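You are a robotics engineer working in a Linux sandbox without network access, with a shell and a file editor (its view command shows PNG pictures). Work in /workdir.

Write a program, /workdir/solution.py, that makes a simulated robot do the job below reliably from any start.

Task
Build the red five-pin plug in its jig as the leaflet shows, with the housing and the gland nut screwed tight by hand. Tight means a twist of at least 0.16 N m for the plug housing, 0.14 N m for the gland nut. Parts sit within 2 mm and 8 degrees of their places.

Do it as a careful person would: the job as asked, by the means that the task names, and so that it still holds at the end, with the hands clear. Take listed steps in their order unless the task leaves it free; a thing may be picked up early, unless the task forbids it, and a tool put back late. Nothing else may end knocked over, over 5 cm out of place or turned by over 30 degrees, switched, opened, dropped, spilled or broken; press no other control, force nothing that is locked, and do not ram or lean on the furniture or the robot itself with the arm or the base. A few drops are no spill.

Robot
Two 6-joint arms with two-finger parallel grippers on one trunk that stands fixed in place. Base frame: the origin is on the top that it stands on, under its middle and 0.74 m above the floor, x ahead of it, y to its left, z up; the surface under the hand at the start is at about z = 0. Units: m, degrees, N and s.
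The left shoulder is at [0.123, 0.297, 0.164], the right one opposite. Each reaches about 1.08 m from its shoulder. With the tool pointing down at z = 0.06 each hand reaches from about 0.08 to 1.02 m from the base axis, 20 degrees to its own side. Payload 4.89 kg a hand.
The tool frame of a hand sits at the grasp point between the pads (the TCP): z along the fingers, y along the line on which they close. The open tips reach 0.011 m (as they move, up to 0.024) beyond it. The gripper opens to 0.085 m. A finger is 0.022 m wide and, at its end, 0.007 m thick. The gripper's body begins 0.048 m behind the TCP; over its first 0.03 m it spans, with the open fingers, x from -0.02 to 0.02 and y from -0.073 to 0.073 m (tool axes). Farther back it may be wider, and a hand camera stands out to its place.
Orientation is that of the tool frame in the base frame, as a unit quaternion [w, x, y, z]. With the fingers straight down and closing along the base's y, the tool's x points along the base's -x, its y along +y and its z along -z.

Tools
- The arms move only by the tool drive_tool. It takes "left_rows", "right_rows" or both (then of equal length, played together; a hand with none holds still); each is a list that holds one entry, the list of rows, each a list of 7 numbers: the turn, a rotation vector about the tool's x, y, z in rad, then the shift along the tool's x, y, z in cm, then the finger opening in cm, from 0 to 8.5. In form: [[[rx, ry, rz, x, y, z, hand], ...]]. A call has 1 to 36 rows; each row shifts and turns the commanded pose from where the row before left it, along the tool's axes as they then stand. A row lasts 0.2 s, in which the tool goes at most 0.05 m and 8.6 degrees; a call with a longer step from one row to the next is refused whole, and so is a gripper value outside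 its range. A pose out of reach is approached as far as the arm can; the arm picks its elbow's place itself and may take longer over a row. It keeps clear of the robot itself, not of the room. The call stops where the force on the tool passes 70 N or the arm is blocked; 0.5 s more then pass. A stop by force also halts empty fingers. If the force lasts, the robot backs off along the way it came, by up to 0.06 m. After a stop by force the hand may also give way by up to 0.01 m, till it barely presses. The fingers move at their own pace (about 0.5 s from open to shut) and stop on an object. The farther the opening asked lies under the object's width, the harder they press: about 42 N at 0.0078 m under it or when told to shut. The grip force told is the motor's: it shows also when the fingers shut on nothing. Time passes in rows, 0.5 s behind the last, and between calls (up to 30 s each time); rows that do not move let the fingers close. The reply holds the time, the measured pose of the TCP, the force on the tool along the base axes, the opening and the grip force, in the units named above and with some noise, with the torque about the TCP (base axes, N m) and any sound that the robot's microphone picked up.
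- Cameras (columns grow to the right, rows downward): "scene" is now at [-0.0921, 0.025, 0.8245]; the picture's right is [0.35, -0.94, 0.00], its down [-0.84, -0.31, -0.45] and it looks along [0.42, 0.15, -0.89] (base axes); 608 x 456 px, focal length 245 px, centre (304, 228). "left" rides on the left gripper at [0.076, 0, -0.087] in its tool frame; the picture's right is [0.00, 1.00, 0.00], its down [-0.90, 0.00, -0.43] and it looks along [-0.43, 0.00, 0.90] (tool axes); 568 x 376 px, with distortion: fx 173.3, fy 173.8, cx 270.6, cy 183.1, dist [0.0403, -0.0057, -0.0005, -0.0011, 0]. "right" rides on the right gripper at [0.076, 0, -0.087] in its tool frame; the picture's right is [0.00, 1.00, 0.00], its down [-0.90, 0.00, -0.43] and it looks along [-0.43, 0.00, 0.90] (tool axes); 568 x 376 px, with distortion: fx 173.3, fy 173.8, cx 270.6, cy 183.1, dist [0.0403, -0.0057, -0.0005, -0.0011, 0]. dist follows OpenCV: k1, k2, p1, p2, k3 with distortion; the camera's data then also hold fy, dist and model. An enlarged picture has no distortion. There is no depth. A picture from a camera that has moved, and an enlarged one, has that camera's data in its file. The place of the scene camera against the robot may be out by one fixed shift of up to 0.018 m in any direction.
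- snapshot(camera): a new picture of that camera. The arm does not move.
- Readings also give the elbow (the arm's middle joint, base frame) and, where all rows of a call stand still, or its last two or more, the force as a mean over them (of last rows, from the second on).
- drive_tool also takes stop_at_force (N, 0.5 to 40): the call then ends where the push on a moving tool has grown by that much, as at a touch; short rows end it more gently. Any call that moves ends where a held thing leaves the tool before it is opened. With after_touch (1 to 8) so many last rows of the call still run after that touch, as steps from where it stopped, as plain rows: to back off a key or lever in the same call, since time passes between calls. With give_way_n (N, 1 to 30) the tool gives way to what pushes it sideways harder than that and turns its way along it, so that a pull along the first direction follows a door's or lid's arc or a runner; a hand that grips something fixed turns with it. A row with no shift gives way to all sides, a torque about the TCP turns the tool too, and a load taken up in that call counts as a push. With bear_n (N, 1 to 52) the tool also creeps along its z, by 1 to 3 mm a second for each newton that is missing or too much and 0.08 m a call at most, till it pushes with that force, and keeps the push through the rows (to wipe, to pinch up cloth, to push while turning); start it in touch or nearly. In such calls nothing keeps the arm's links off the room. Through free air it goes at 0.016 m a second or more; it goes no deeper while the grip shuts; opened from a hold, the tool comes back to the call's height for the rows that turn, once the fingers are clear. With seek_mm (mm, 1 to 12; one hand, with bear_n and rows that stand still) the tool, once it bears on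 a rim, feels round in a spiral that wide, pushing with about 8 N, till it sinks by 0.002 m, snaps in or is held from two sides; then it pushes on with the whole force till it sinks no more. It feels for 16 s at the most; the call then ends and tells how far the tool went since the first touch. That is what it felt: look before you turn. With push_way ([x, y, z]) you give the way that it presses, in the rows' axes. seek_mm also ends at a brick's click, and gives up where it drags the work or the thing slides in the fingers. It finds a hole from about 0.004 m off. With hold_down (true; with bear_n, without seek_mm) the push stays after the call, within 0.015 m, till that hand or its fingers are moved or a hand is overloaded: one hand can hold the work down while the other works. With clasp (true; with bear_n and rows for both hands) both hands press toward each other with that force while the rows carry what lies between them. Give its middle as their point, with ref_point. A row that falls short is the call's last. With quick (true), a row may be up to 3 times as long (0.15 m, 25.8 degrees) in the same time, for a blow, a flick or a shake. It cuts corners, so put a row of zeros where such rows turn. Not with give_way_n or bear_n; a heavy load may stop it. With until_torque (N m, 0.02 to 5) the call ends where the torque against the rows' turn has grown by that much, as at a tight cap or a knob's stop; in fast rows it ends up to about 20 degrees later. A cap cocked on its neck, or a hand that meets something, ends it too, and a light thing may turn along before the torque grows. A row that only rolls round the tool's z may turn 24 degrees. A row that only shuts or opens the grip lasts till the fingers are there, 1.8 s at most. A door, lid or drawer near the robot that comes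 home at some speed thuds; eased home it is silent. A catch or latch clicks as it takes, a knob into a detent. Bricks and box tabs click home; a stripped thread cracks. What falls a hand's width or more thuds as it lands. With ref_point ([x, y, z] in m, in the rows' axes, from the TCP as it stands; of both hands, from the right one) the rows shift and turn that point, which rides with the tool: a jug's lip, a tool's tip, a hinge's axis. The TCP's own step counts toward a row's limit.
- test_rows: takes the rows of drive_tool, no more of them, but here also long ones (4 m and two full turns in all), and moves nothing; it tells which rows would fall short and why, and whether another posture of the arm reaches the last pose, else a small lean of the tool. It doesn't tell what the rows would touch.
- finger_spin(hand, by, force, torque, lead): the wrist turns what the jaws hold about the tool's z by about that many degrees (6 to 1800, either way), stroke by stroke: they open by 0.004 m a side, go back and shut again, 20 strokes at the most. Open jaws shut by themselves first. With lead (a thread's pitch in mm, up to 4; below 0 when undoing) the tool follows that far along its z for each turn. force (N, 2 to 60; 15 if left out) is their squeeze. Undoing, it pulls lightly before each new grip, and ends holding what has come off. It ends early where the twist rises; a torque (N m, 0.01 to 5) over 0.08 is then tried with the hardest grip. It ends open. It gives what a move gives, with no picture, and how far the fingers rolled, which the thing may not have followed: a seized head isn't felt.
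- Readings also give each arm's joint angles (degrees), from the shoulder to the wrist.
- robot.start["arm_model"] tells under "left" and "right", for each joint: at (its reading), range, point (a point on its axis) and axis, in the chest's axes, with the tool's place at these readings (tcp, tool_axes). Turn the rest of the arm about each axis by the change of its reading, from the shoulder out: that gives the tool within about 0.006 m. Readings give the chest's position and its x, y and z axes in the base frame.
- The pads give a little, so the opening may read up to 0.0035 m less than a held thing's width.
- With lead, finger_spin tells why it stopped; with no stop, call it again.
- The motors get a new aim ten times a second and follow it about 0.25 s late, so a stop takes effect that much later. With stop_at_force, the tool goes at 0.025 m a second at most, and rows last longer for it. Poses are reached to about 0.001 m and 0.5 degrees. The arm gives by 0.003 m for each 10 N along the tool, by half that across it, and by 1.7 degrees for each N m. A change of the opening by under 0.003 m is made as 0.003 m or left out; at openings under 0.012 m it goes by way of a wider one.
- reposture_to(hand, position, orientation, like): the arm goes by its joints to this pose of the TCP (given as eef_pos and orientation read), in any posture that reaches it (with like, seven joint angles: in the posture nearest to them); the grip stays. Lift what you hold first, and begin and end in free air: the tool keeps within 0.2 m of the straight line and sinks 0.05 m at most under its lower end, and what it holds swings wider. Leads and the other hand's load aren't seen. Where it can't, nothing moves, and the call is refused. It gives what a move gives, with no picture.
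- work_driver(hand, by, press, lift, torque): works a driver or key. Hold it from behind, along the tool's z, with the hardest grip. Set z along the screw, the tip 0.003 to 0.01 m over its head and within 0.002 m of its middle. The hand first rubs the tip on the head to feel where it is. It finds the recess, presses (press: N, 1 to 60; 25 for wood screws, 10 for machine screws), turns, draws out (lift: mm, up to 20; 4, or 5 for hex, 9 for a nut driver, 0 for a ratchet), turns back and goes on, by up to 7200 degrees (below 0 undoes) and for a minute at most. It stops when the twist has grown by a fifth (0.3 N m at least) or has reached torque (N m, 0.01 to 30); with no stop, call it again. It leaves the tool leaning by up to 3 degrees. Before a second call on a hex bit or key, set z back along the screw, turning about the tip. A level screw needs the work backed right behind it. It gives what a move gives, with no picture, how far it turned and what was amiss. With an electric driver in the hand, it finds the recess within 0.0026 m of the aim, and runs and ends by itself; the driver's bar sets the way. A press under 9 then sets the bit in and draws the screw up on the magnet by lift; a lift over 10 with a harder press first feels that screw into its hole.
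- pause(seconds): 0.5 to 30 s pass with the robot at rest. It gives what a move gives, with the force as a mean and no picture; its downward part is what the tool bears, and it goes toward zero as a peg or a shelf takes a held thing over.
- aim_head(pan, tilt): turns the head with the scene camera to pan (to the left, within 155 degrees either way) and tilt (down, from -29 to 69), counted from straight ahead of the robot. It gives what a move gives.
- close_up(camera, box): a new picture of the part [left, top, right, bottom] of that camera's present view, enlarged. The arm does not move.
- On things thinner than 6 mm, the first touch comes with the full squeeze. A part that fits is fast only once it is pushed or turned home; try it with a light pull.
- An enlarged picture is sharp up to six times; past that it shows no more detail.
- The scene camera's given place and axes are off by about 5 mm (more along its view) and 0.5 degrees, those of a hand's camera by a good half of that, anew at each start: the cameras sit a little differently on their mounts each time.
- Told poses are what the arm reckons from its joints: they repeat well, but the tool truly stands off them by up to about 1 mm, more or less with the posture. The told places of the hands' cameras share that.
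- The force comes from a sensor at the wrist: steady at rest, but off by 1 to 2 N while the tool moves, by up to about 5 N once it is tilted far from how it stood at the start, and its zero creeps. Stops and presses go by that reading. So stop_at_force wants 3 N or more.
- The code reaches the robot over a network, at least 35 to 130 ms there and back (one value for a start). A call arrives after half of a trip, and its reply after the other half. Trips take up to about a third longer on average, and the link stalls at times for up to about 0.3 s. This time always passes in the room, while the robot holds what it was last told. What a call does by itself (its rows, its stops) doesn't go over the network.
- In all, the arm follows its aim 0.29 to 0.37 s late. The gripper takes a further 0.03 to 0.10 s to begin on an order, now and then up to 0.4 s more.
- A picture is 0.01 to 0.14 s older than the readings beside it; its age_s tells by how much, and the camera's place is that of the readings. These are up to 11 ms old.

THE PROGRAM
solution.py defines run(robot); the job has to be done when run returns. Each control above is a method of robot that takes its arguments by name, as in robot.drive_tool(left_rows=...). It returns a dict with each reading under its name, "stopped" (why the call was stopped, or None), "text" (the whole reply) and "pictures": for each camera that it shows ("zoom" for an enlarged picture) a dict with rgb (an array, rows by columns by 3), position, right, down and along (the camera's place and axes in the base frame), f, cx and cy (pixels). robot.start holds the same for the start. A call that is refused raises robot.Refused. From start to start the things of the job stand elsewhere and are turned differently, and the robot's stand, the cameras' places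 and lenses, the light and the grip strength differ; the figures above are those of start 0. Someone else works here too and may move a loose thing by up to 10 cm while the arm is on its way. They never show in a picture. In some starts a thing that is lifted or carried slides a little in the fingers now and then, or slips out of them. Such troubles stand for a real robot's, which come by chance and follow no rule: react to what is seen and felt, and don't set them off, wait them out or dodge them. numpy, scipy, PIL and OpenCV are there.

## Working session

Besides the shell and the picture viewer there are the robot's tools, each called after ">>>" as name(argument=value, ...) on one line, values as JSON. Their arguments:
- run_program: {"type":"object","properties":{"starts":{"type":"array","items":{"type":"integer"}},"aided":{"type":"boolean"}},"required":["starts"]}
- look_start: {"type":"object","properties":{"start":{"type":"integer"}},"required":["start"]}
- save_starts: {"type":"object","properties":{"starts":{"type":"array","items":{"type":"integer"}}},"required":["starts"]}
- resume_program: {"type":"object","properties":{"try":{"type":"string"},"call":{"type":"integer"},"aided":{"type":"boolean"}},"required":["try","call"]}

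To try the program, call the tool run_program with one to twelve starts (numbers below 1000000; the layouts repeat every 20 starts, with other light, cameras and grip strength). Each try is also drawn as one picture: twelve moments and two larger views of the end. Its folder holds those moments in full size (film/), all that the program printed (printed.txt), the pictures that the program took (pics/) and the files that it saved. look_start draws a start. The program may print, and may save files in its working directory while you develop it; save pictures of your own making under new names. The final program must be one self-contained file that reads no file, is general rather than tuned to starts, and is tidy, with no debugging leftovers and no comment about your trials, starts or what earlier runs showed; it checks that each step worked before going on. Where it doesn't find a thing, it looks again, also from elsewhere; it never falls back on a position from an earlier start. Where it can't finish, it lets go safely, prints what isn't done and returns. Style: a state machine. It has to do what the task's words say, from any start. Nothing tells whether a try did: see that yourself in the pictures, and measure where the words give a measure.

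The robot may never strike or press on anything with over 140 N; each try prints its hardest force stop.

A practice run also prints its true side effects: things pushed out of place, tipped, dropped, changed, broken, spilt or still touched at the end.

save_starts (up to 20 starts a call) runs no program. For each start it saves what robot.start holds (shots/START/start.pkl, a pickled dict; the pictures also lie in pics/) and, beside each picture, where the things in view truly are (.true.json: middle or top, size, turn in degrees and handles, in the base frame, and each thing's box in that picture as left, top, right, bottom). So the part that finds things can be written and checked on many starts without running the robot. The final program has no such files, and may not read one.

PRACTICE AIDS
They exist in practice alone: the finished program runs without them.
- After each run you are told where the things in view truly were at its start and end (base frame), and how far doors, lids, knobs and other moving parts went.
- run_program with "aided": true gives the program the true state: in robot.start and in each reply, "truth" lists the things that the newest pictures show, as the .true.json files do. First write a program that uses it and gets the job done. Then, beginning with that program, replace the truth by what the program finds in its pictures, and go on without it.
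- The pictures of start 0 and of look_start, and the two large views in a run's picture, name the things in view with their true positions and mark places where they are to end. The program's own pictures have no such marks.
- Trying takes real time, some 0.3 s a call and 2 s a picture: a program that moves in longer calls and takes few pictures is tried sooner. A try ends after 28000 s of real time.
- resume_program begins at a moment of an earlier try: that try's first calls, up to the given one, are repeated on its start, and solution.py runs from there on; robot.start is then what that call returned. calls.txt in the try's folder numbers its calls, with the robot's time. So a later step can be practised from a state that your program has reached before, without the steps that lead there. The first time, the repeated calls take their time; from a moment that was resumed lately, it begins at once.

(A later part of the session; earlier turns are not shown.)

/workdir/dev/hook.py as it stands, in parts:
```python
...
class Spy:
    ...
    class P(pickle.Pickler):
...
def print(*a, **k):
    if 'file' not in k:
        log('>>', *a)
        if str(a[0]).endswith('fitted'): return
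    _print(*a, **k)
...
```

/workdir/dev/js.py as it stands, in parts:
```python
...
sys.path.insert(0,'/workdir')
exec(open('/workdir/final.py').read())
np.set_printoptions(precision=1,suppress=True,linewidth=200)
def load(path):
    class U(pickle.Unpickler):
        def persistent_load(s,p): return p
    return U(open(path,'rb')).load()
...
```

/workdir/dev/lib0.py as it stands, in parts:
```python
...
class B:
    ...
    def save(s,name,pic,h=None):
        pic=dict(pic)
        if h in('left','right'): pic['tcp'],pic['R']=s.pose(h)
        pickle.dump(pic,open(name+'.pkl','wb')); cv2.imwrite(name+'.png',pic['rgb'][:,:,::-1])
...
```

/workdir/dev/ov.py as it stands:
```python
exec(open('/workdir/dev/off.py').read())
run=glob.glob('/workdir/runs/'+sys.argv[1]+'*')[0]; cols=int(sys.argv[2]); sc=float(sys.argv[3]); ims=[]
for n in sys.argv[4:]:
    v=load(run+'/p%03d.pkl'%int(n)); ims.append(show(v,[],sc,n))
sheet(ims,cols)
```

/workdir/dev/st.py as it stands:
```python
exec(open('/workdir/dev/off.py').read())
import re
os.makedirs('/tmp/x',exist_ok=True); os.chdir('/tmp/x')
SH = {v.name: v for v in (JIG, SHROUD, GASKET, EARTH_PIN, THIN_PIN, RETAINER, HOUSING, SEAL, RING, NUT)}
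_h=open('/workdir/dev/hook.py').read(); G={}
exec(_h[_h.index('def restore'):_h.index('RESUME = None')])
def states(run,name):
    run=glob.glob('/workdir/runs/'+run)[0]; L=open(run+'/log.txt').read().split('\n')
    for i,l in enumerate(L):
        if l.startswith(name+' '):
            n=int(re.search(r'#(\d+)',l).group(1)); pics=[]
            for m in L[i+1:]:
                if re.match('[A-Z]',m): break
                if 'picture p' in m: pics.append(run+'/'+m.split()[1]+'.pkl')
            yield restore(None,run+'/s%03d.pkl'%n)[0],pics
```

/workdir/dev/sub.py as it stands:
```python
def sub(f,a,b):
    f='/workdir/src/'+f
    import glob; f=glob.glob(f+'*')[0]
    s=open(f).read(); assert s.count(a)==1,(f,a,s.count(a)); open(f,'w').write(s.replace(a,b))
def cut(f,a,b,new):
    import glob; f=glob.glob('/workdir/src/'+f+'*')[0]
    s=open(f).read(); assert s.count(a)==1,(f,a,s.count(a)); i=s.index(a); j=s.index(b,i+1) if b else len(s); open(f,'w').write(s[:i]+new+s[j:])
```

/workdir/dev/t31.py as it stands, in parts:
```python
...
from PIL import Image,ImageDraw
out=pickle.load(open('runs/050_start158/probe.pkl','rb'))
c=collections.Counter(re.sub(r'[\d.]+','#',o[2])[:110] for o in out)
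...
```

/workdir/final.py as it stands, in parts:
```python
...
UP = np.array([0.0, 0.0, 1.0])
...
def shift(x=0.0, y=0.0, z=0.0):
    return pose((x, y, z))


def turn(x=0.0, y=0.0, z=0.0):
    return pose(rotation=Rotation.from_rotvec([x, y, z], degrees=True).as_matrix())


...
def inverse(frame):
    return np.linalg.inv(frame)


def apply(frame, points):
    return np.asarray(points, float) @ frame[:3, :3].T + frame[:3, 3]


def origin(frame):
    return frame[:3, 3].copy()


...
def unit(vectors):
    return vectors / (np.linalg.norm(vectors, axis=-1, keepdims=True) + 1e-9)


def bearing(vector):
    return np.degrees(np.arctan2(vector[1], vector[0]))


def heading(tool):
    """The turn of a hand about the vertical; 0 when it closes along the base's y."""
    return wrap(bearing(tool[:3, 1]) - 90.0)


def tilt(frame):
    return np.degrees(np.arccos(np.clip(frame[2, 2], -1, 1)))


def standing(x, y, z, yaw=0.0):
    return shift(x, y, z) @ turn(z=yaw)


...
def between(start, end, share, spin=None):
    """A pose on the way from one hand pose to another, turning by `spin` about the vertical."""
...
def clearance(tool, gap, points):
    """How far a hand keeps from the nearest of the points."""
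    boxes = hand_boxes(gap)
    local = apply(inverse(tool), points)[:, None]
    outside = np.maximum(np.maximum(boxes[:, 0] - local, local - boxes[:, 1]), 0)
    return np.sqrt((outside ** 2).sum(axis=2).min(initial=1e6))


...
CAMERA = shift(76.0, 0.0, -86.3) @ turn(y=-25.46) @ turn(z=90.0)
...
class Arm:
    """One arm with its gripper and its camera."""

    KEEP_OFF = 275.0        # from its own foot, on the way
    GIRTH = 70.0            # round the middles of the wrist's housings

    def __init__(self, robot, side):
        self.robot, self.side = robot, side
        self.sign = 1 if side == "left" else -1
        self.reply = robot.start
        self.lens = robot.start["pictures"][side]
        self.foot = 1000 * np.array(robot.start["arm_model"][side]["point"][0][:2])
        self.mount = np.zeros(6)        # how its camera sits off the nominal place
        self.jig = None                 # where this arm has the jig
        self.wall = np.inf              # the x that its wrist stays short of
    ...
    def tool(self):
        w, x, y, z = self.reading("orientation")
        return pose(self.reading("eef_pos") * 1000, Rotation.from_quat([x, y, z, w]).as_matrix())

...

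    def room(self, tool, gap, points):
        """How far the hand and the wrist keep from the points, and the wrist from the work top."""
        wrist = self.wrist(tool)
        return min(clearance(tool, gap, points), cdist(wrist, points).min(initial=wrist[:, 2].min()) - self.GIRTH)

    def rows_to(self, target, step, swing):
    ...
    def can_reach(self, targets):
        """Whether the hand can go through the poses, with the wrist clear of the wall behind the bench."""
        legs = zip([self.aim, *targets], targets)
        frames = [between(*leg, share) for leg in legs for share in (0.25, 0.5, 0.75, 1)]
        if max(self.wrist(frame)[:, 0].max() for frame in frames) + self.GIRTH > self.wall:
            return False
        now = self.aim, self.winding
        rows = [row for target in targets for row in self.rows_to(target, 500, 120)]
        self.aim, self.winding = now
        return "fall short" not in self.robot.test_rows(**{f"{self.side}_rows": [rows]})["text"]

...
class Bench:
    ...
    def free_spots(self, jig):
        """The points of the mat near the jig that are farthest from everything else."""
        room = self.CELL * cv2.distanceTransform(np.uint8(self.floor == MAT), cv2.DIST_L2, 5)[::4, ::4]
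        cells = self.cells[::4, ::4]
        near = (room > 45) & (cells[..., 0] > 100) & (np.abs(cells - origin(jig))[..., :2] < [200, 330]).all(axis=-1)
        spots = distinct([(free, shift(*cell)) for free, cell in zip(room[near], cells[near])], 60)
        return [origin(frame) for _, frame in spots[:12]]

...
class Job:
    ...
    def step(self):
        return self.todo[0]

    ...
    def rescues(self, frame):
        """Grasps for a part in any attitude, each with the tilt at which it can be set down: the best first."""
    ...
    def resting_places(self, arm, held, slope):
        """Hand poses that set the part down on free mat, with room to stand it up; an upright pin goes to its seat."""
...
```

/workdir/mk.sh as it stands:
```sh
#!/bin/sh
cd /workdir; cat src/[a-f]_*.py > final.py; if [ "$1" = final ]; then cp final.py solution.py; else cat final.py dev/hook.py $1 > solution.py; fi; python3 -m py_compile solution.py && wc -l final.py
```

View /workdir/v.png

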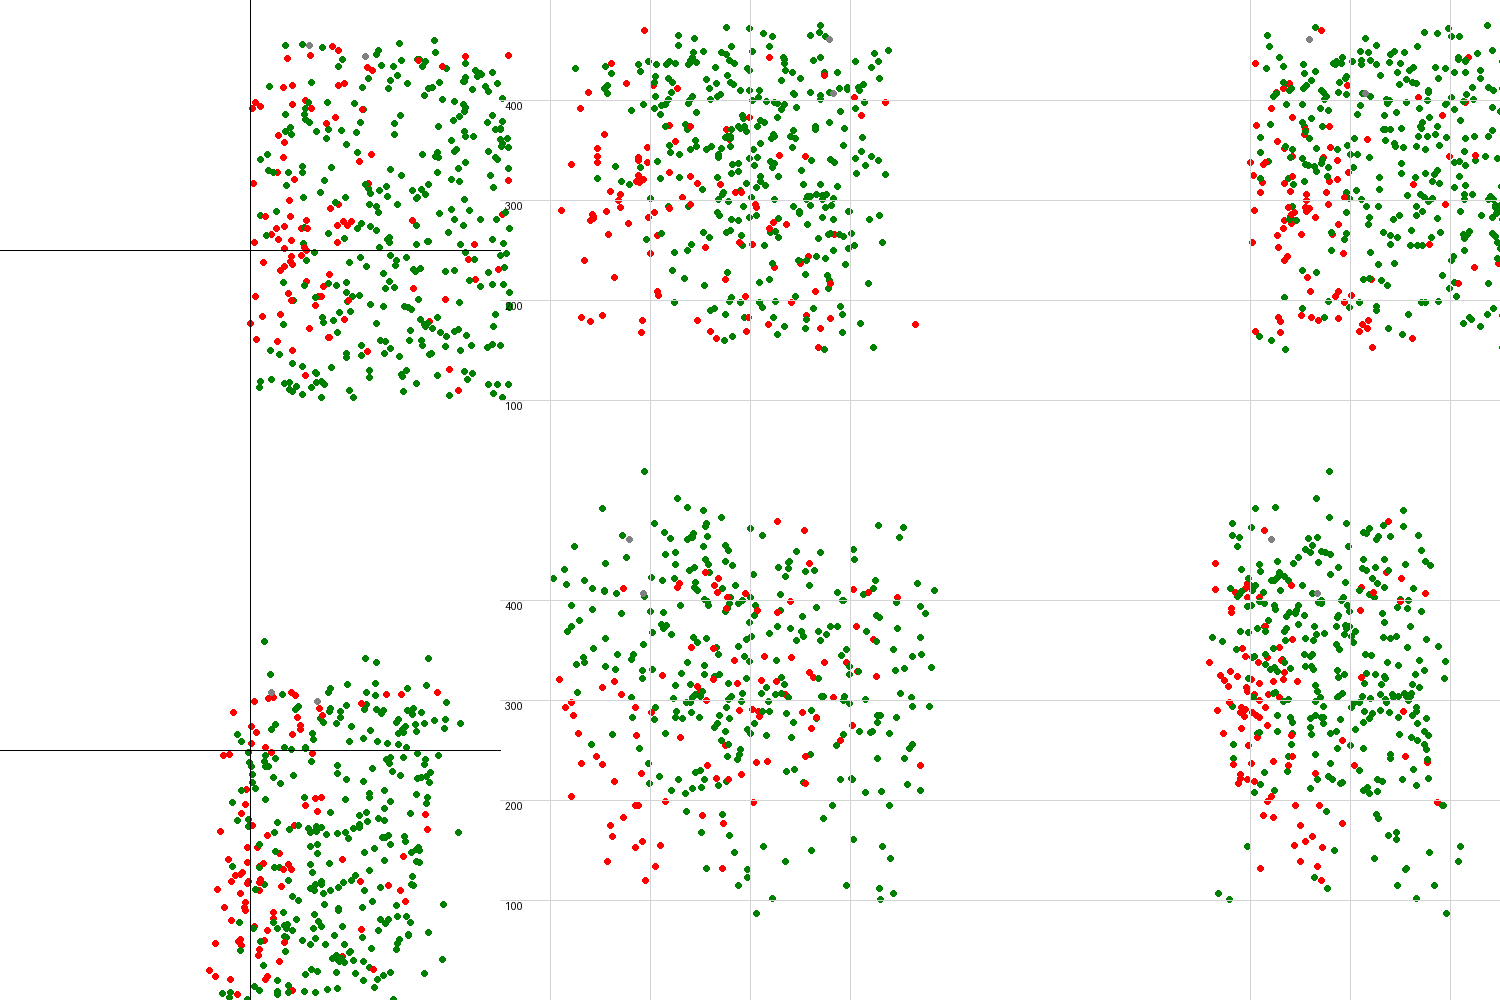

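```bash
cd /workdir; cat > dev/t32.py <<'E'
exec(open('/workdir/final.py').read())
import pickle
np.set_printoptions(precision=0,suppress=True,linewidth=200)
out=[o for o in pickle.load(open('runs/050_start158/probe.pkl','rb')) if 'other arm' not in o[2]]
red=np.array(['body' in o[2] for o in out])
def post(P,H): return np.hypot(np.hypot(P[...,0],P[...,1]),np.maximum(P[...,2]-H,0)).min()
def chain(t,w):
    s=np.linspace(0,1,8)[:,None]; a=apply(t,-60*UP)
    return np.vstack([a+s*(w[0]-a),w[0]+s*(w[1]-w[0]),w[1]+s*(w[2]-w[1])])
q5=np.array([abs(unit(w[2]-w[1])@t[:3,2]) for t,w,_ in out])
for H in (0,50,100,130,160,200,250,300):
    d=np.array([post(chain(t,w),H) for t,w,_ in out]); ok=q5<0.85
    best=min((((d<r)!=red)[ok].sum(),r) for r in range(10,200,2)); print(H,best, 'max red d',np.sort(d[red&ok])[-5:], 'min green', np.sort(d[~red&ok])[:5])
H=160
d=np.array([post(chain(t,w),H) for t,w,_ in out])
for i in np.argsort(-d*red)[:22]:
    t,w,text=out[i]; print('%.0f'%d[i],origin(t),'h %.0f lean %.0f q %.2f'%(heading(t),180-tilt(t),q5[i]),w[0],w[1],'cam',origin(t@CAMERA),text[29:36],text[text.find('short by'):][:34])
print('green q',np.sort(q5[~red])[-8:].round(2).tolist())
E
python3 dev/t32.py
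```

```text
0 (np.int64(42), 144) max red d [256. 266. 291. 294. 308.] min green [135. 142. 145. 146. 147.]
50 (np.int64(34), 122) max red d [206. 226. 242. 251. 258.] min green [105. 109. 110. 112. 114.]
100 (np.int64(27), 86) max red d [170. 188. 193. 208. 209.] min green [68. 86. 93. 96. 97.]
130 (np.int64(24), 82) max red d [143. 164. 165. 179. 183.] min green [56. 84. 85. 86. 87.]
160 (np.int64(21), 74) max red d [121. 136. 143. 150. 157.] min green [55. 66. 74. 75. 75.]
200 (np.int64(22), 50) max red d [ 93.  99. 112. 112. 123.] min green [51. 53. 53. 54. 55.]
250 (np.int64(21), 52) max red d [70. 70. 75. 81. 90.] min green [21. 37. 44. 44. 45.]
300 (np.int64(26), 36) max red d [64. 66. 70. 70. 90.] min green [15. 21. 23. 25. 37.]
303 [ 298. -133.  360.] h -34 lean 70 q 0.93 [109.  -6. 442.] [ 69. -90. 479.] cam [209. -73. 318.] row 2 ( short by 0.154 m and 0.0 degrees; 
274 [315.  36. 315.] h -24 lean 70 q 0.94 [108. 129. 397.] [ 76.  37. 421.] cam [217.  80. 273.] row 2 ( short by 0.153 m and 0.0 degrees; 
268 [297.  15. 301.] h -28 lean 70 q 0.92 [ 96. 122. 384.] [ 68.  37. 428.] cam [202.  65. 259.] row 2 ( short by 0.196 m and 0.0 degrees; 
265 [342. -35. 342.] h -21 lean 70 q 0.94 [129.  46. 425.] [ 88. -43. 406.] cam [242.   3. 300.] row 2 ( short by 0.045 m and 0.0 degrees; 
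260 [300.  54. 320.] h -19 lean 70 q 0.94 [ 84. 127. 403.] [ 56.  31. 412.] cam [198.  88. 278.] row 2 ( short by 0.113 m and 0.0 degrees; 
228 [ 234. -180.  288.] h -25 lean 70 q 0.93 [ 28. -84. 371.] [  -1. -174.  403.] cam [ 137. -134.  246.] row 2 ( short by 0.091 m and 0.0 degrees; 
223 [ 254. -247.  260.] h -47 lean 70 q 0.90 [100. -80. 343.] [  62. -147.  407.] cam [ 181. -169.  219.] row 2 ( short by 0.197 m and 1.0 degrees; 
217 [ 216. -139.  292.] h -20 lean 70 q 0.93 [  3. -60. 375.] [ -17. -151.  410.] cam [ 116. -102.  250.] row 2 ( short by 0.101 m and 0.0 degrees; 
217 [ 285. -168.  261.] h -41 lean 70 q 0.91 [113. -19. 344.] [ 75. -94. 399.] cam [204. -98. 219.] row 2 ( short by 0.194 m and 0.0 degrees; 
203 [239. -92. 276.] h -8 lean 70 q 0.93 [ 14. -61. 359.] [ -10. -153.  328.] cam [133. -77. 234.] row 2 ( short by 0.008 m and 0.0 degrees; 
202 [238. -84. 283.] h -22 lean 70 q 0.93 [ 27.   2. 366.] [  5. -88. 402.] cam [139. -44. 241.] row 2 ( short by 0.122 m and 0.0 degrees; 
177 [ 238. -191.  232.] h -47 lean 70 q 0.86 [ 82. -26. 315.] [ 55. -87. 389.] cam [ 164. -113.  190.] row 1 ( short by 0.004 m and 2.0 degrees; 
170 [ 291. -152.  213.] h -32 lean 70 q 0.93 [ 98. -33. 296.] [  56. -119.  323.] cam [200. -96. 171.] row 2 ( short by 0.093 m and 0.0 degrees; 
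157 [ 147. -199.  196.] h -48 lean 60 q 0.71 [  6. -44. 317.] [  -9. -114.  388.] cam [  71. -116.  174.] row 2 ( short by 0.008 m and 0.0 degrees; 
156 [254.  21. 193.] h -23 lean 70 q 0.93 [ 44. 110. 276.] [ 24.  22. 319.] cam [155.  63. 151.] row 2 ( short by 0.163 m and 0.0 degrees; 
154 [241.  33. 234.] h -10 lean 70 q 0.94 [ 17.  72. 317.] [ -2. -26. 313.] cam [136.  51. 192.] row 2 ( short by 0.054 m and 0.0 degrees; 
153 [ 260. -113.  213.] h -14 lean 70 q 0.94 [ 39. -58. 296.] [   9. -151.  274.] cam [156. -87. 171.] row 2 ( short by 0.009 m and 0.0 degrees; 
152 [ 289. -226.  134.] h -36 lean 70 q 0.94 [104. -94. 217.] [  52. -178.  235.] cam [ 202. -164.   92.] row 2 ( short by 0.046 m and 0.0 degrees; 
150 [240. 157. 300.] h 15 lean 70 q 0.84 [ 21.  97. 383.] [  9.  34. 306.] cam [137. 129. 258.] row 2 ( short by 0.008 m and 0.0 degrees; 
145 [ 231. -157.  209.] h -27 lean 70 q 0.92 [ 30. -52. 292.] [   4. -137.  338.] cam [ 136. -108.  167.] row 2 ( short by 0.112 m and 0.0 degrees; 
143 [193.  26. 181.] h 1 lean 50 q 0.75 [  8.  22. 337.] [-11. -73. 313.] cam [ 78.  24. 179.] row 2 ( short by 0.014 m and 0.0 degrees; 
141 [ 323. -125.  154.] h -29 lean 70 q 0.94 [124. -13. 237.] [  78. -101.  243.] cam [229. -72. 112.] row 2 ( short by 0.049 m and 0.0 degrees; 
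green q [0.92, 0.92, 0.92, 0.92, 0.92, 0.92, 0.92, 0.92]
```

```bash
cd /workdir; python3 - <<'E'
exec(open('/workdir/dev/sub.py').read())
sub('d','''    def room(self, tool, gap, points):
        """How far the hand and the wrist keep from the points, and the wrist from the work top."""
        wrist = self.wrist(tool)
        return min(clearance(tool, gap, points), cdist(wrist, points).min(initial=wrist[:, 2].min()) - self.GIRTH)
''','''    def cramped(self, tool):
        """Whether the wrist comes close to the wall or the trunk, or folds the hand toward the forearm."""
        wrist = self.wrist(tool)
        return (wrist[:, 0].max() + self.GIRTH > self.wall or cdist(wrist, self.TRUNK).min() < self.GIRTH
                or abs(unit(wrist[2] - wrist[1]) @ tool[:3, 2]) > 0.85)

    def room(self, tool, gap, points):
        """How far the hand and the wrist keep from the points, and the wrist from the work top."""
        if self.cramped(tool):
            return 0.0
        wrist = self.wrist(tool)
        return min(clearance(tool, gap, points), cdist(wrist, points).min(initial=wrist[:, 2].min()) - self.GIRTH)
''')
sub('d','''        """Whether the hand can go through the poses, with the wrist clear of the wall behind the bench."""
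        legs = zip([self.aim, *targets], targets)
        frames = [between(*leg, share) for leg in legs for share in (0.25, 0.5, 0.75, 1)]
        if max(self.wrist(frame)[:, 0].max() for frame in frames) + self.GIRTH > self.wall:
            return False
''','''        """Whether the hand can go through the poses without getting cramped."""
        legs = zip([self.aim, *targets], targets)
        if any(self.cramped(between(*leg, share)) for leg in legs for share in (0.25, 0.5, 0.75, 1)):
            return False
''')
sub('d','''    GIRTH = 70.0            # round the middles of the wrist's housings
''','''    GIRTH = 70.0            # round the middles of the wrist's housings
    TRUNK = np.outer(np.arange(0, 260, 20), UP)
''')
E
grep -n "room(" src/*.py | cut -c1-170; grep -n "fallen\|take \|place \|TRUE plug shroud\|^SET\|^RETR" runs/048_start157/log.txt | cut -c1-150 | head -48
```

```text
src/d_arm.py:71:    def room(self, tool, gap, points):
src/f_job.py:164:        if any(arm.room(at_height(frame, height), arm.gap, self.bench.leaflet) <= 0 for frame in frames[1:-1]):
src/f_job.py:181:            if abs(spin + yaw) < 115 and beyond_shoulder and arm.room(tool, 85, obstacles) > 10 \
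src/f_job.py:290:        rooms = [min(arm.room(tool, self.step.width + 14, obstacles), 20) for tool in tools]
src/f_job.py:445:                    room = arm.room(tool, grip.width + 9, obstacles)
src/f_job.py:490:            spare = 9 + 2 * min(step.lug, arm.room(tool, grip.width + 9, self.obstacles(arm)))
100:      take left [251.6 146.2  52. ] h -0 pitch 0 roll 0 shorts 0
143:      fallen 2.03 [208.1 -74.9  31.4] tilt 162.5 toward 90
144:RETRIEVE [shroud] #83 real 451 cpu 101
147:      take right [208.1 -72.   48.8] h -90 pitch -33 roll 0 shorts 4
155:SET_DOWN [shroud] #96 real 579 cpu 139
156:      place [ 412.9 -250.    40.1] h 0 pitch 28 roll 0 part tilt 102
182:      fallen 1.93 [ 401.1 -247.9   29.2] tilt 101.8 toward -178
183:RETRIEVE [shroud] #113 real 702 cpu 189
190:      take right [ 412.5 -247.6   40.7] h 2 pitch 18 roll 0 shorts 5
196:SET_DOWN [shroud] #128 real 762 cpu 204
197:      place [ 371.3 -320.    40.8] h 0 pitch 18 roll 0 part tilt 102
221:      fallen 1.93 [ 358.1 -315.7   29.9] tilt 102.1 toward -178
222:RETRIEVE [shroud] #144 real 859 cpu 248
233:      take right [ 371.  -315.3   40.5] h 2 pitch 28 roll 0 shorts 7
241:SET_DOWN [shroud] #164 real 945 cpu 265
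242:      place [ 412.9 -250.    40.1] h 0 pitch 28 roll 0 part tilt 102
265:      fallen 2.01 [ 397.  -258.    28.7] tilt 100.9 toward 177
266:RETRIEVE [shroud] #180 real 1038 cpu 309
277:      take right [ 401.7 -258.3   40.3] h -3 pitch -21 roll 0 shorts 3
283:SET_DOWN [shroud] #196 real 1125 cpu 327
284:      place [304.5  20.   40.5] h 0 pitch -22 roll 0 part tilt 102
309:      fallen 2.03 [300.2  20.6  29.5] tilt 102.5 toward 179
310:RETRIEVE [shroud] #212 real 1305 cpu 385
319:      take left [307.9  20.5  41.5] h -1 pitch -2 roll 0 shorts 3
325:SET_DOWN [shroud] #231 real 1392 cpu 408
326:      place [317.9  40.   41.3] h 0 pitch -2 roll 0 part tilt 102
349:      fallen 2.15 [309.6  38.9  28.5] tilt 100.6 toward 179
350:RETRIEVE [shroud] #245 real 1557 cpu 450
361:      take right [317.8  36.2  40.5] h 2 pitch -1 roll 15 shorts 3
369:SET_DOWN [shroud] #266 real 1636 cpu 466
370:      place [307.9  20.   41.3] h 0 pitch -2 roll 0 part tilt 102
394:      fallen 2.05 [296.1  15.3  29.3] tilt 103.1 toward 180
395:RETRIEVE [shroud] #282 real 1847 cpu 528
406:      take right [303.8  17.9  41.4] h -4 pitch -3 roll -15 shorts 3
414:SET_DOWN [shroud] #303 real 1931 cpu 550
415:      place [317.9 -50.   41.3] h 0 pitch -2 roll 0 part tilt 102
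436:      fallen 2.22 [308.8 -50.1  29.2] tilt 102.1 toward 179
437:RETRIEVE [shroud] #316 real 2053 cpu 596
446:      take left [313.2 -50.2  40.6] h -1 pitch -22 roll 0 shorts 3
454:SET_DOWN [shroud] #336 real 2162 cpu 617
455:      place [304.5 -10.   40.5] h 0 pitch -22 roll 0 part tilt 102
482:      fallen 2.04 [300.5 -15.   29.7] tilt 102.5 toward 178
483:RETRIEVE [shroud] #353 real 2308 cpu 674
490:      take right [304.8 -17.7  40.4] h 1 pitch -22 roll 15 shorts 3
496:SET_DOWN [shroud] #371 real 2390 cpu 695
497:      place [304.5  20.   40.5] h 0 pitch -22 roll 0 part tilt 102
521:      fallen 2.10 [300.   17.9  29.5] tilt 102.5 toward 179
522:RETRIEVE [shroud] #387 real 2504 cpu 759
```

```bash
cd /workdir; for s in 152 156; do awk '/FORCED/{n++} /LOST \[earth/{f=1} f' runs/048_start$s/log.txt | grep "picture\|fallen\|take\|^RETR\|TRUE thick\|TOUCH\|gap" | cut -c1-170 | head -44; echo; done; awk '/LOST \[thin/{f=1} f' runs/048_start155/log.txt | grep "picture\|fallen\|take\|^[A-Z]\|TRUE thin\|seen thin" | cut -c1-170 | head -24
```

```text
   #189 425s drive r [237.4 149.1 128.5] gap 84.8 F [0.4, 0.1, -0.5] Tz 0.04  
   picture p040 at [237.4 149.7  63.2]
   #191 428s drive r [237.6 150.3 128.1] gap 84.8 F [0.2, 0.0, -1.6] Tz 0.03  
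   picture p041 at [237.4 149.7  63.2]
   #194 433s drive r [287.1 149.7 340.2] gap 84.8 F [-0.1, 0.6, -1.3] Tz 0.02  
   picture p042 at [237.4 149.7   0. ]
   #197 447s drive r [221.3  99.3 115.4] gap 84.8 F [0.1, 0.5, -0.9] Tz 0.03  
   picture p043 at [221.5  99.    7.6]
   #200 451s drive r [322.6  98.5 115. ] gap 84.8 F [0.1, 0.7, -0.3] Tz 0.03  
   picture p044 at [221.5  99.    7.6]
   #203 454s drive r [221.4  99.1 115.4] gap 84.8 F [-0.1, -0.3, -1.2] Tz 0.02  
   picture p045 at [221.5  99.    7.6]
      fallen 2.38 [222.4 100.3  16.6] tilt 83.0 toward 111
RETRIEVE [earth pin] #204 real 1039 cpu 230
   #206 489s drive r [222.  100.5 116.1] gap 84.8 F [0.9, 0.2, -1.1] Tz 0.02  
   picture p046 at [222.4 100.3  16.6]
   #209 492s drive r [322.6  99.9 116.9] gap 84.8 F [0.1, -0.6, -1.5] Tz 0.02  
   picture p047 at [222.4 100.3  16.6]
   #212 496s drive r [222.6 100.4 116.9] gap 84.8 F [1.0, -0.5, 0.0] Tz 0.03  
   picture p048 at [222.4 100.3  16.6]
      fallen 2.27 [222.5 100.4  16.2] tilt 83.4 toward 111
RETRIEVE [earth pin] #213 real 1175 cpu 272
   #215 530s drive r [222.7 100.5 116.5] gap 84.8 F [0.3, -0.1, -1.1] Tz 0.03  
   picture p049 at [222.5 100.4  16.2]
   #218 534s drive r [322.6 100.5 116.4] gap 84.8 F [-0.3, 0.6, -1.3] Tz 0.02  
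   picture p050 at [222.5 100.4  16.2]
   #221 537s drive r [222.4 100.1 116.3] gap 84.8 F [-0.6, 0.3, -1.2] Tz 0.02  
   picture p051 at [222.5 100.4  16.2]
      fallen 2.33 [222.6 100.2  16.3] tilt 83.5 toward 111
RETRIEVE [earth pin] #222 real 1322 cpu 312
   #224 572s drive r [222.4 100.1 116. ] gap 84.8 F [0.4, 0.3, -1.6] Tz 0.05  
   picture p052 at [222.6 100.2  16.3]
   #227 576s drive r [322.1 100.2 115.8] gap 84.8 F [-0.7, 0.6, -0.9] Tz 0.03  
   picture p053 at [222.6 100.2  16.3]
   #230 579s drive r [222.6 100.2 116.2] gap 84.8 F [0.2, 0.7, -0.8] Tz 0.02  
   picture p054 at [222.6 100.2  16.3]
      fallen 2.24 [222.4 100.3  16.9] tilt 83.4 toward 111
RETRIEVE [earth pin] #231 real 1477 cpu 351
   #233 614s drive r [222.7 100.3 116.9] gap 84.8 F [0.3, -0.2, -0.9] Tz 0.03  
   picture p055 at [222.4 100.3  16.9]
   #236 617s drive r [322.6 101.1 116.8] gap 84.8 F [-0.7, -0.2, -1.7] Tz 0.02  
   picture p056 at [222.4 100.3  16.9]
   #239 620s drive r [222.6 100.3 117.2] gap 84.8 F [0.2, 0.3, -0.7] Tz 0.06  
   picture p057 at [222.4 100.3  16.9]

   #157 334s drive r [287.   -0.1 128.1] gap 85.2 F [-0.4, 0.3, -0.3] Tz 0.02  
   picture p035 at [287.1  -0.3  62.9]
   #159 338s drive r [286.9   0.  128.1] gap 85.2 F [-0.1, 0.3, -0.3] Tz 0.03  
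   picture p036 at [287.1  -0.3  62.9]
   #162 343s drive r [337.1  -0.7 339.9] gap 85.2 F [-0.8, 0.7, -0.4] Tz 0.02  
   picture p037 at [287.1  -0.3   0. ]
   #165 356s drive r [ 337.8 -101.1  114.6] gap 85.2 F [-0.1, 0.5, 0.1] Tz 0.02  
   picture p038 at [ 338.2 -100.9    7.6]
   #168 359s drive r [ 438.1 -101.3  115.1] gap 85.2 F [-0.4, 0.6, -0.3] Tz 0.02  
   picture p039 at [ 338.2 -100.9    7.6]
   #171 362s drive r [ 338.6 -100.2  114.7] gap 85.2 F [0.2, 0.6, -0.5] Tz 0.04  
   picture p040 at [ 338.2 -100.9    7.6]
      fallen 1.86 [ 347.9 -121.7    8.6] tilt 86.5 toward 112
RETRIEVE [earth pin] #172 real 900 cpu 231
   #174 397s drive r [ 347.6 -122.1  115.3] gap 85.2 F [-0.1, 0.7, -0.5] Tz 0.01  
   picture p041 at [ 347.9 -121.7    8.6]
   #177 400s drive r [ 448.1 -121.8  114.9] gap 85.2 F [-0.5, 0.6, -0.3] Tz 0.01  
   picture p042 at [ 347.9 -121.7    8.6]
   #180 403s drive r [ 347.5 -121.2  114.5] gap 85.2 F [0.3, 0.8, -0.3] Tz 0.0  
   picture p043 at [ 347.9 -121.7    8.6]
      fallen 1.85 [ 347.2 -121.7    9.2] tilt 86.9 toward 112
RETRIEVE [earth pin] #181 real 1000 cpu 270
   #183 438s drive r [ 347.7 -121.7  114.9] gap 85.2 F [0.1, 0.7, -0.6] Tz 0.01  
   picture p044 at [ 347.2 -121.7    9.2]
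   #186 441s drive r [ 447.2 -121.6  115.2] gap 85.2 F [-0.6, 0.8, -0.4] Tz 0.01  
   picture p045 at [ 347.2 -121.7    9.2]
   #189 444s drive r [ 347.  -121.6  114.9] gap 85.2 F [0.1, 0.5, -0.4] Tz 0.03  
   picture p046 at [ 347.2 -121.7    9.2]
      fallen 1.87 [ 347.2 -121.8    9.1] tilt 87.4 toward 112
RETRIEVE [earth pin] #190 real 1135 cpu 310
   #192 478s drive r [ 347.2 -121.4  114.7] gap 85.2 F [0.1, 0.3, -0.2] Tz 0.03  
   picture p047 at [ 347.2 -121.8    9.1]
   #195 481s drive r [ 447.4 -121.5  114.9] gap 85.2 F [-0.6, 0.8, -0.5] Tz 0.02  
   picture p048 at [ 347.2 -121.8    9.1]
   #198 484s drive r [ 347.2 -122.   114.9] gap 85.2 F [0.2, 0.8, -0.5] Tz 0.03  
   picture p049 at [ 347.2 -121.8    9.1]
      fallen 1.85 [ 347.1 -121.8    9.4] tilt 86.8 toward 112
RETRIEVE [earth pin] #199 real 1283 cpu 350
   #201 519s drive r [ 347.1 -121.8  115.4] gap 85.2 F [0.2, 0.8, -0.4] Tz 0.01  
   picture p050 at [ 347.1 -121.8    9.4]
   #204 522s drive r [ 447.3 -121.4  115.3] gap 85.2 F [-0.4, 0.9, 0.0] Tz 0.0  
   picture p051 at [ 347.1 -121.8    9.4]
   #207 525s drive r [ 347.4 -121.8  114.9] gap 85.2 F [0.2, 1.0, -0.5] Tz 0.03  
   picture p052 at [ 347.1 -121.8    9.4]

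LOST [thin pin] #228 real 1084 cpu 208
SEARCH [thin pin] #228 real 1084 cpu 208
   picture p050 at [ 162.7 -192.5    0. ]
      seen thin pin 1.93 [ 144.9 -292.4    4. ] yaw 0.0 tilt 0.0
SEARCH [thin pin] #231 real 1124 cpu 219
EXAMINE [thin pin] #231 real 1124 cpu 219
   picture p051 at [ 180.4 -164.6    6.4]
   picture p052 at [ 180.4 -164.6    6.4]
   picture p053 at [ 180.4 -164.6    6.4]
      fallen 1.77 [ 171.7 -172.4   34.5] tilt 0.2 toward -42
APPROACH [thin pin] #241 real 1260 cpu 256
   picture p054 at [ 172.  -172.8   58. ]
SEARCH [thin pin] #244 real 1269 cpu 257
APPROACH [thin pin] #244 real 1269 cpu 257
   picture p055 at [ 144.9 -292.4   62. ]
      seen thin pin 2.22 [ 147. -292.    4.] yaw 0.0 tilt 0.0
PICK [thin pin] #257 real 1293 cpu 260
      take right [ 152.4 -288.9   89.7] h 30 pitch 30 roll 0 shorts 0
CARRY [thin pin] #260 real 1299 cpu 260
LINE_UP [thin pin] #262 real 1308 cpu 260
   picture p056 at [195.  -63.6 136.9]
INSERT [thin pin] #263 real 1312 cpu 262
RELEASE [thin pin] #266 real 1326 cpu 262
INSPECT [thin pin] #268 real 1329 cpu 262
```

```bash
cd /workdir; python3 dev/ov.py 048_start152 3 0.8 43 44 45; cp v.png v1.png; python3 dev/ov.py 048_start156 3 0.8 41 42 43; cp v.png v2.png; python3 dev/ov.py 048_start155 3 0.8 51 52 53; cp v.png v3.png; python3 -c "
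from PIL import Image
ims=[Image.open(f'v{i}.png') for i in (1,2,3)]
W=max(i.width for i in ims); o=Image.new('RGB',(W,sum(i.height for i in ims))); y=0
for i in ims: o.paste(i,(0,y)); y+=i.height
o.save('v.png'); print(o.size)"
```

```text
(1368, 912)
```

View /workdir/v.png

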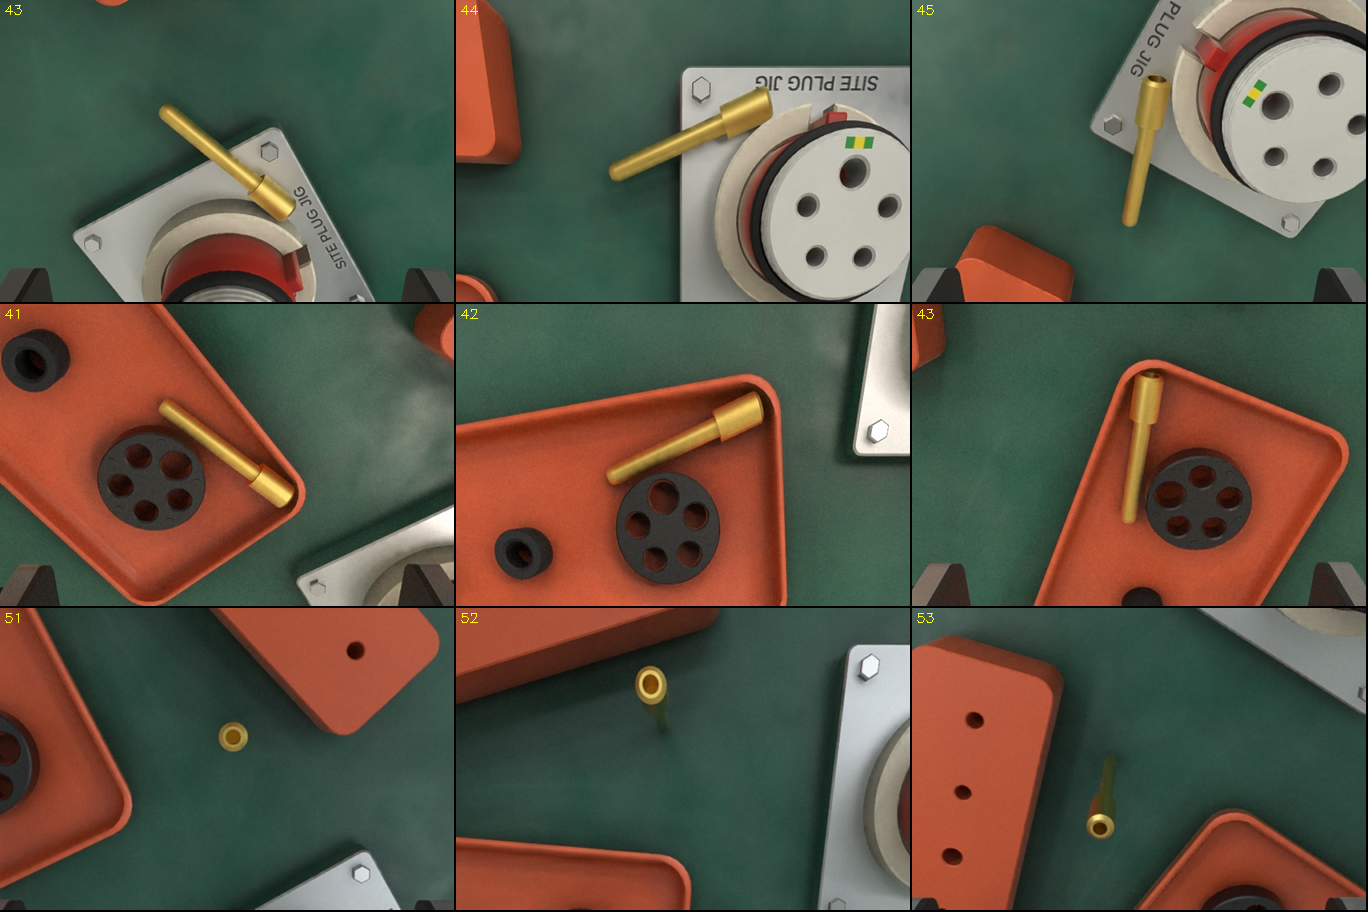

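```bash
cd /workdir; cat dev/t28.py; cat dev/why.py dev/stop1.py; grep -n "^RETRIEVE" runs/048_start157/log.txt | head -5; python3 dev/ov.py 048_start157 2 1 $(awk '/^RETRIEVE/{n++} n==4&&/picture/{print substr($2,2)+0}' runs/048_start157/log.txt | head -2)
```

```text
exec(open('/workdir/dev/st.py').read())
def hd(t): return '%s h%.0f p%.0f r%.0f' % (origin(t).round().astype(int), heading(t), np.degrees(np.arcsin(t[2, 0])), np.degrees(np.arcsin(t[2, 1])))
for a in sys.argv[1:]:
    run,name,k=a.split(':'); j=[j for j,p in states(run,'RETRIEVE') if j.step.shape.name.startswith(name)][int(k)]; sh=j.step.shape
    middle=apply(j.target.frame,sh.middle); axis=j.target.frame[:3,2]; j.bench.account_for(sh,shift(*middle))
    frame = standing(*middle, bearing(axis)) @ turn(y=tilt(j.target.frame)) @ shift(*-sh.middle)
    frame = shift(z=max(0, j.bench.floor_height(sh, shift(*middle)) - apply(frame, sh.points)[:, 2].min())) @ frame
    t=time.time(); R=j.rescues(frame); print(a,len(R),'%.0fs'%(time.time()-t),middle)
    for k,(choice,arm,tool,grip,slope) in enumerate(R[:3]):
        P=j.resting_places(arm,inverse(grip.hand),slope); print('  ',choice,hd(tool),slope,'room %.1f'%arm.room(tool,grip.width+9,j.obstacles(arm)),[hd(p) for p in P[:2]])
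G['why'] = 1
_ns = Job.next_step
def _stop(self, p): _ns(self, p); return None
Job.next_step = _stop
144:RETRIEVE [shroud] #83 real 451 cpu 101
183:RETRIEVE [shroud] #113 real 702 cpu 189
222:RETRIEVE [shroud] #144 real 859 cpu 248
266:RETRIEVE [shroud] #180 real 1038 cpu 309
310:RETRIEVE [shroud] #212 real 1305 cpu 385
```

View /workdir/v.png

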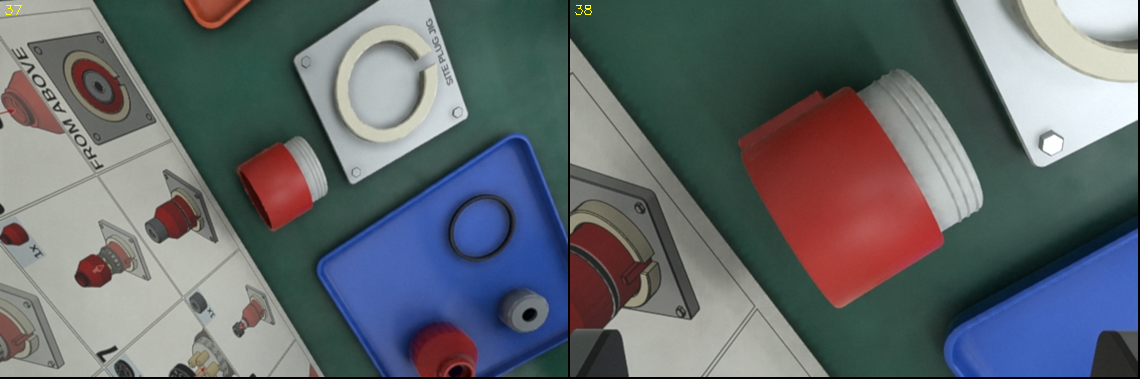

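```bash
cd /workdir; ./mk.sh; cat dev/st.py; cat > dev/t33.py <<'E'
exec(open('/workdir/dev/st.py').read())
def hd(t): return '%s h%.0f p%.0f r%.0f' % (origin(t).round().astype(int), heading(t), np.degrees(np.arcsin(t[2, 0])), np.degrees(np.arcsin(t[2, 1])))
for a in sys.argv[1:]:
    run,name,k=a.split(':'); j=[j for j,p in states(run,'RETRIEVE') if j.step.shape.name.startswith(name)][int(k)]; sh=j.step.shape
    middle=apply(j.target.frame,sh.middle); axis=j.target.frame[:3,2]
    frame = standing(*middle, bearing(axis)) @ turn(y=tilt(j.target.frame)) @ shift(*-sh.middle)
    R=j.rescues(frame); print(a,len(R),middle,'spots',np.array(j.bench.free_spots(j.jig))[:,:2].round().tolist())
    seen=set()
    for k,(choice,arm,tool,grip,slope) in enumerate(R):
        if (choice,slope) in seen: continue
        seen.add((choice,slope))
        if len(seen)>12: break
        P=j.resting_places(arm,inverse(grip.hand),slope); print('  ',choice[0],hd(tool),slope,[hd(p) for p in P[:3]])
E
python3 dev/t33.py 048_start157:shroud:1 048_start157:shroud:4
```

```text
1697 final.py
exec(open('/workdir/dev/off.py').read())
import re
os.makedirs('/tmp/x',exist_ok=True); os.chdir('/tmp/x')
SH = {v.name: v for v in (JIG, SHROUD, GASKET, EARTH_PIN, THIN_PIN, RETAINER, HOUSING, SEAL, RING, NUT)}
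_h=open('/workdir/dev/hook.py').read(); G={}
exec(_h[_h.index('def restore'):_h.index('RESUME = None')])
def states(run,name):
    run=glob.glob('/workdir/runs/'+run)[0]; L=open(run+'/log.txt').read().split('\n')
    for i,l in enumerate(L):
        if l.startswith(name+' '):
            n=int(re.search(r'#(\d+)',l).group(1)); pics=[]
            for m in L[i+1:]:
                if re.match('[A-Z]',m): break
                if 'picture p' in m: pics.append(run+'/'+m.split()[1]+'.pkl')
            yield restore(None,run+'/s%03d.pkl'%n)[0],pics
048_start157:shroud:1 566 [ 401.12 -247.89   29.16] spots [[140.0, -290.0], [350.0, 330.0], [370.0, -220.0], [310.0, -40.0], [300.0, 20.0], [360.0, -320.0], [150.0, 330.0]]
   right [ 404 -250   39] h5 p-31 r15 0 ['[158 335  22] h30 p70 r0']
   right [ 385 -248   37] h2 p-32 r0 0 ['[160 336  41] h30 p70 r0', '[ 151 -290   41] h0 p70 r0']
   left [ 404 -250   39] h5 p-31 r15 0 []
   left [ 385 -248   37] h2 p-32 r0 0 ['[ 370 -231   41] h-90 p70 r0', '[ 150 -296   41] h-30 p70 r0']
   right [ 412 -248   40] h2 p18 r0 -102 ['[150 319  41] h-90 p18 r0', '[ 371 -320   41] h0 p18 r0', '[ 151 -290   41] h0 p18 r0']
   right [ 414 -248   40] h2 p28 r0 -102 ['[150 317  40] h-90 p28 r0', '[ 373 -320   40] h0 p28 r0', '[ 153 -290   40] h0 p28 r0']
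   right [ 409 -250   41] h5 p-2 r15 -102 ['[308  20  41] h0 p-2 r0', '[318 -40  41] h0 p-2 r0', '[ 374 -213   41] h60 p-2 r0']
   right [ 406 -250   40] h5 p-21 r15 -102 ['[304  20  41] h0 p-22 r0', '[314 -40  41] h0 p-22 r0', '[ 372 -216   41] h60 p-22 r0']
   right [ 414 -250   39] h5 p27 r15 -102 ['[150 317  40] h-90 p28 r0', '[ 373 -320   40] h0 p28 r0', '[ 153 -290   40] h0 p28 r0']
   right [ 385 -248   37] h2 p-32 r0 -102 ['[284  20  38] h0 p-32 r0', '[296 -32  38] h-30 p-32 r0', '[ 356 -228   38] h30 p-32 r0']
   left [ 404 -250   39] h5 p-31 r15 -102 ['[303  20  40] h0 p-32 r0', '[313 -40  40] h0 p-32 r0', '[ 373 -219   40] h30 p-32 r0']
   left [ 385 -248   37] h2 p-32 r0 -102 ['[284  20  38] h0 p-32 r0', '[296 -32  38] h-30 p-32 r0', '[ 356 -228   38] h30 p-32 r0']
048_start157:shroud:4 891 [300.17  20.56  29.55] spots [[140.0, -290.0], [400.0, -320.0], [350.0, 330.0], [310.0, 40.0], [150.0, 330.0]]
   left [303  21  40] h-1 p-32 r0 0 []
   right [303  18  39] h3 p-32 r15 0 ['[158 335  22] h30 p70 r0']
   right [303  23  39] h-4 p-32 r-15 0 ['[158 335  22] h30 p70 r0']
   right [303  21  40] h-1 p-32 r0 0 ['[158 335  22] h30 p70 r0']
   left [303  18  39] h3 p-32 r15 0 []
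   left [303  23  39] h-4 p-32 r-15 0 []
   left [308  20  41] h-1 p-2 r0 -102 ['[318  40  41] h0 p-2 r0', '[ 148 -290   41] h0 p-2 r0', '[357 326  41] h-30 p-2 r0']
   right [308  18  41] h3 p-3 r15 -102 ['[318  40  41] h0 p-2 r0', '[150 322  41] h-90 p-2 r0', '[ 408 -320   41] h0 p-2 r0']
   right [308  23  41] h-4 p-3 r-15 -102 ['[318  40  41] h0 p-2 r0', '[150 322  41] h-90 p-2 r0', '[ 408 -320   41] h0 p-2 r0']
   left [305  21  41] h-1 p-22 r0 -102 ['[314  40  41] h0 p-22 r0', '[ 144 -290   41] h0 p-22 r0', '[ 400 -316   41] h90 p-22 r0']
   right [305  18  40] h3 p-22 r15 -102 ['[314  40  41] h0 p-22 r0', '[152 326  41] h-60 p-22 r0', '[354 328  41] h-30 p-22 r0']
   right [305  23  40] h-4 p-22 r-15 -102 ['[314  40  41] h0 p-22 r0', '[152 326  41] h-60 p-22 r0', '[354 328  41] h-30 p-22 r0']
```

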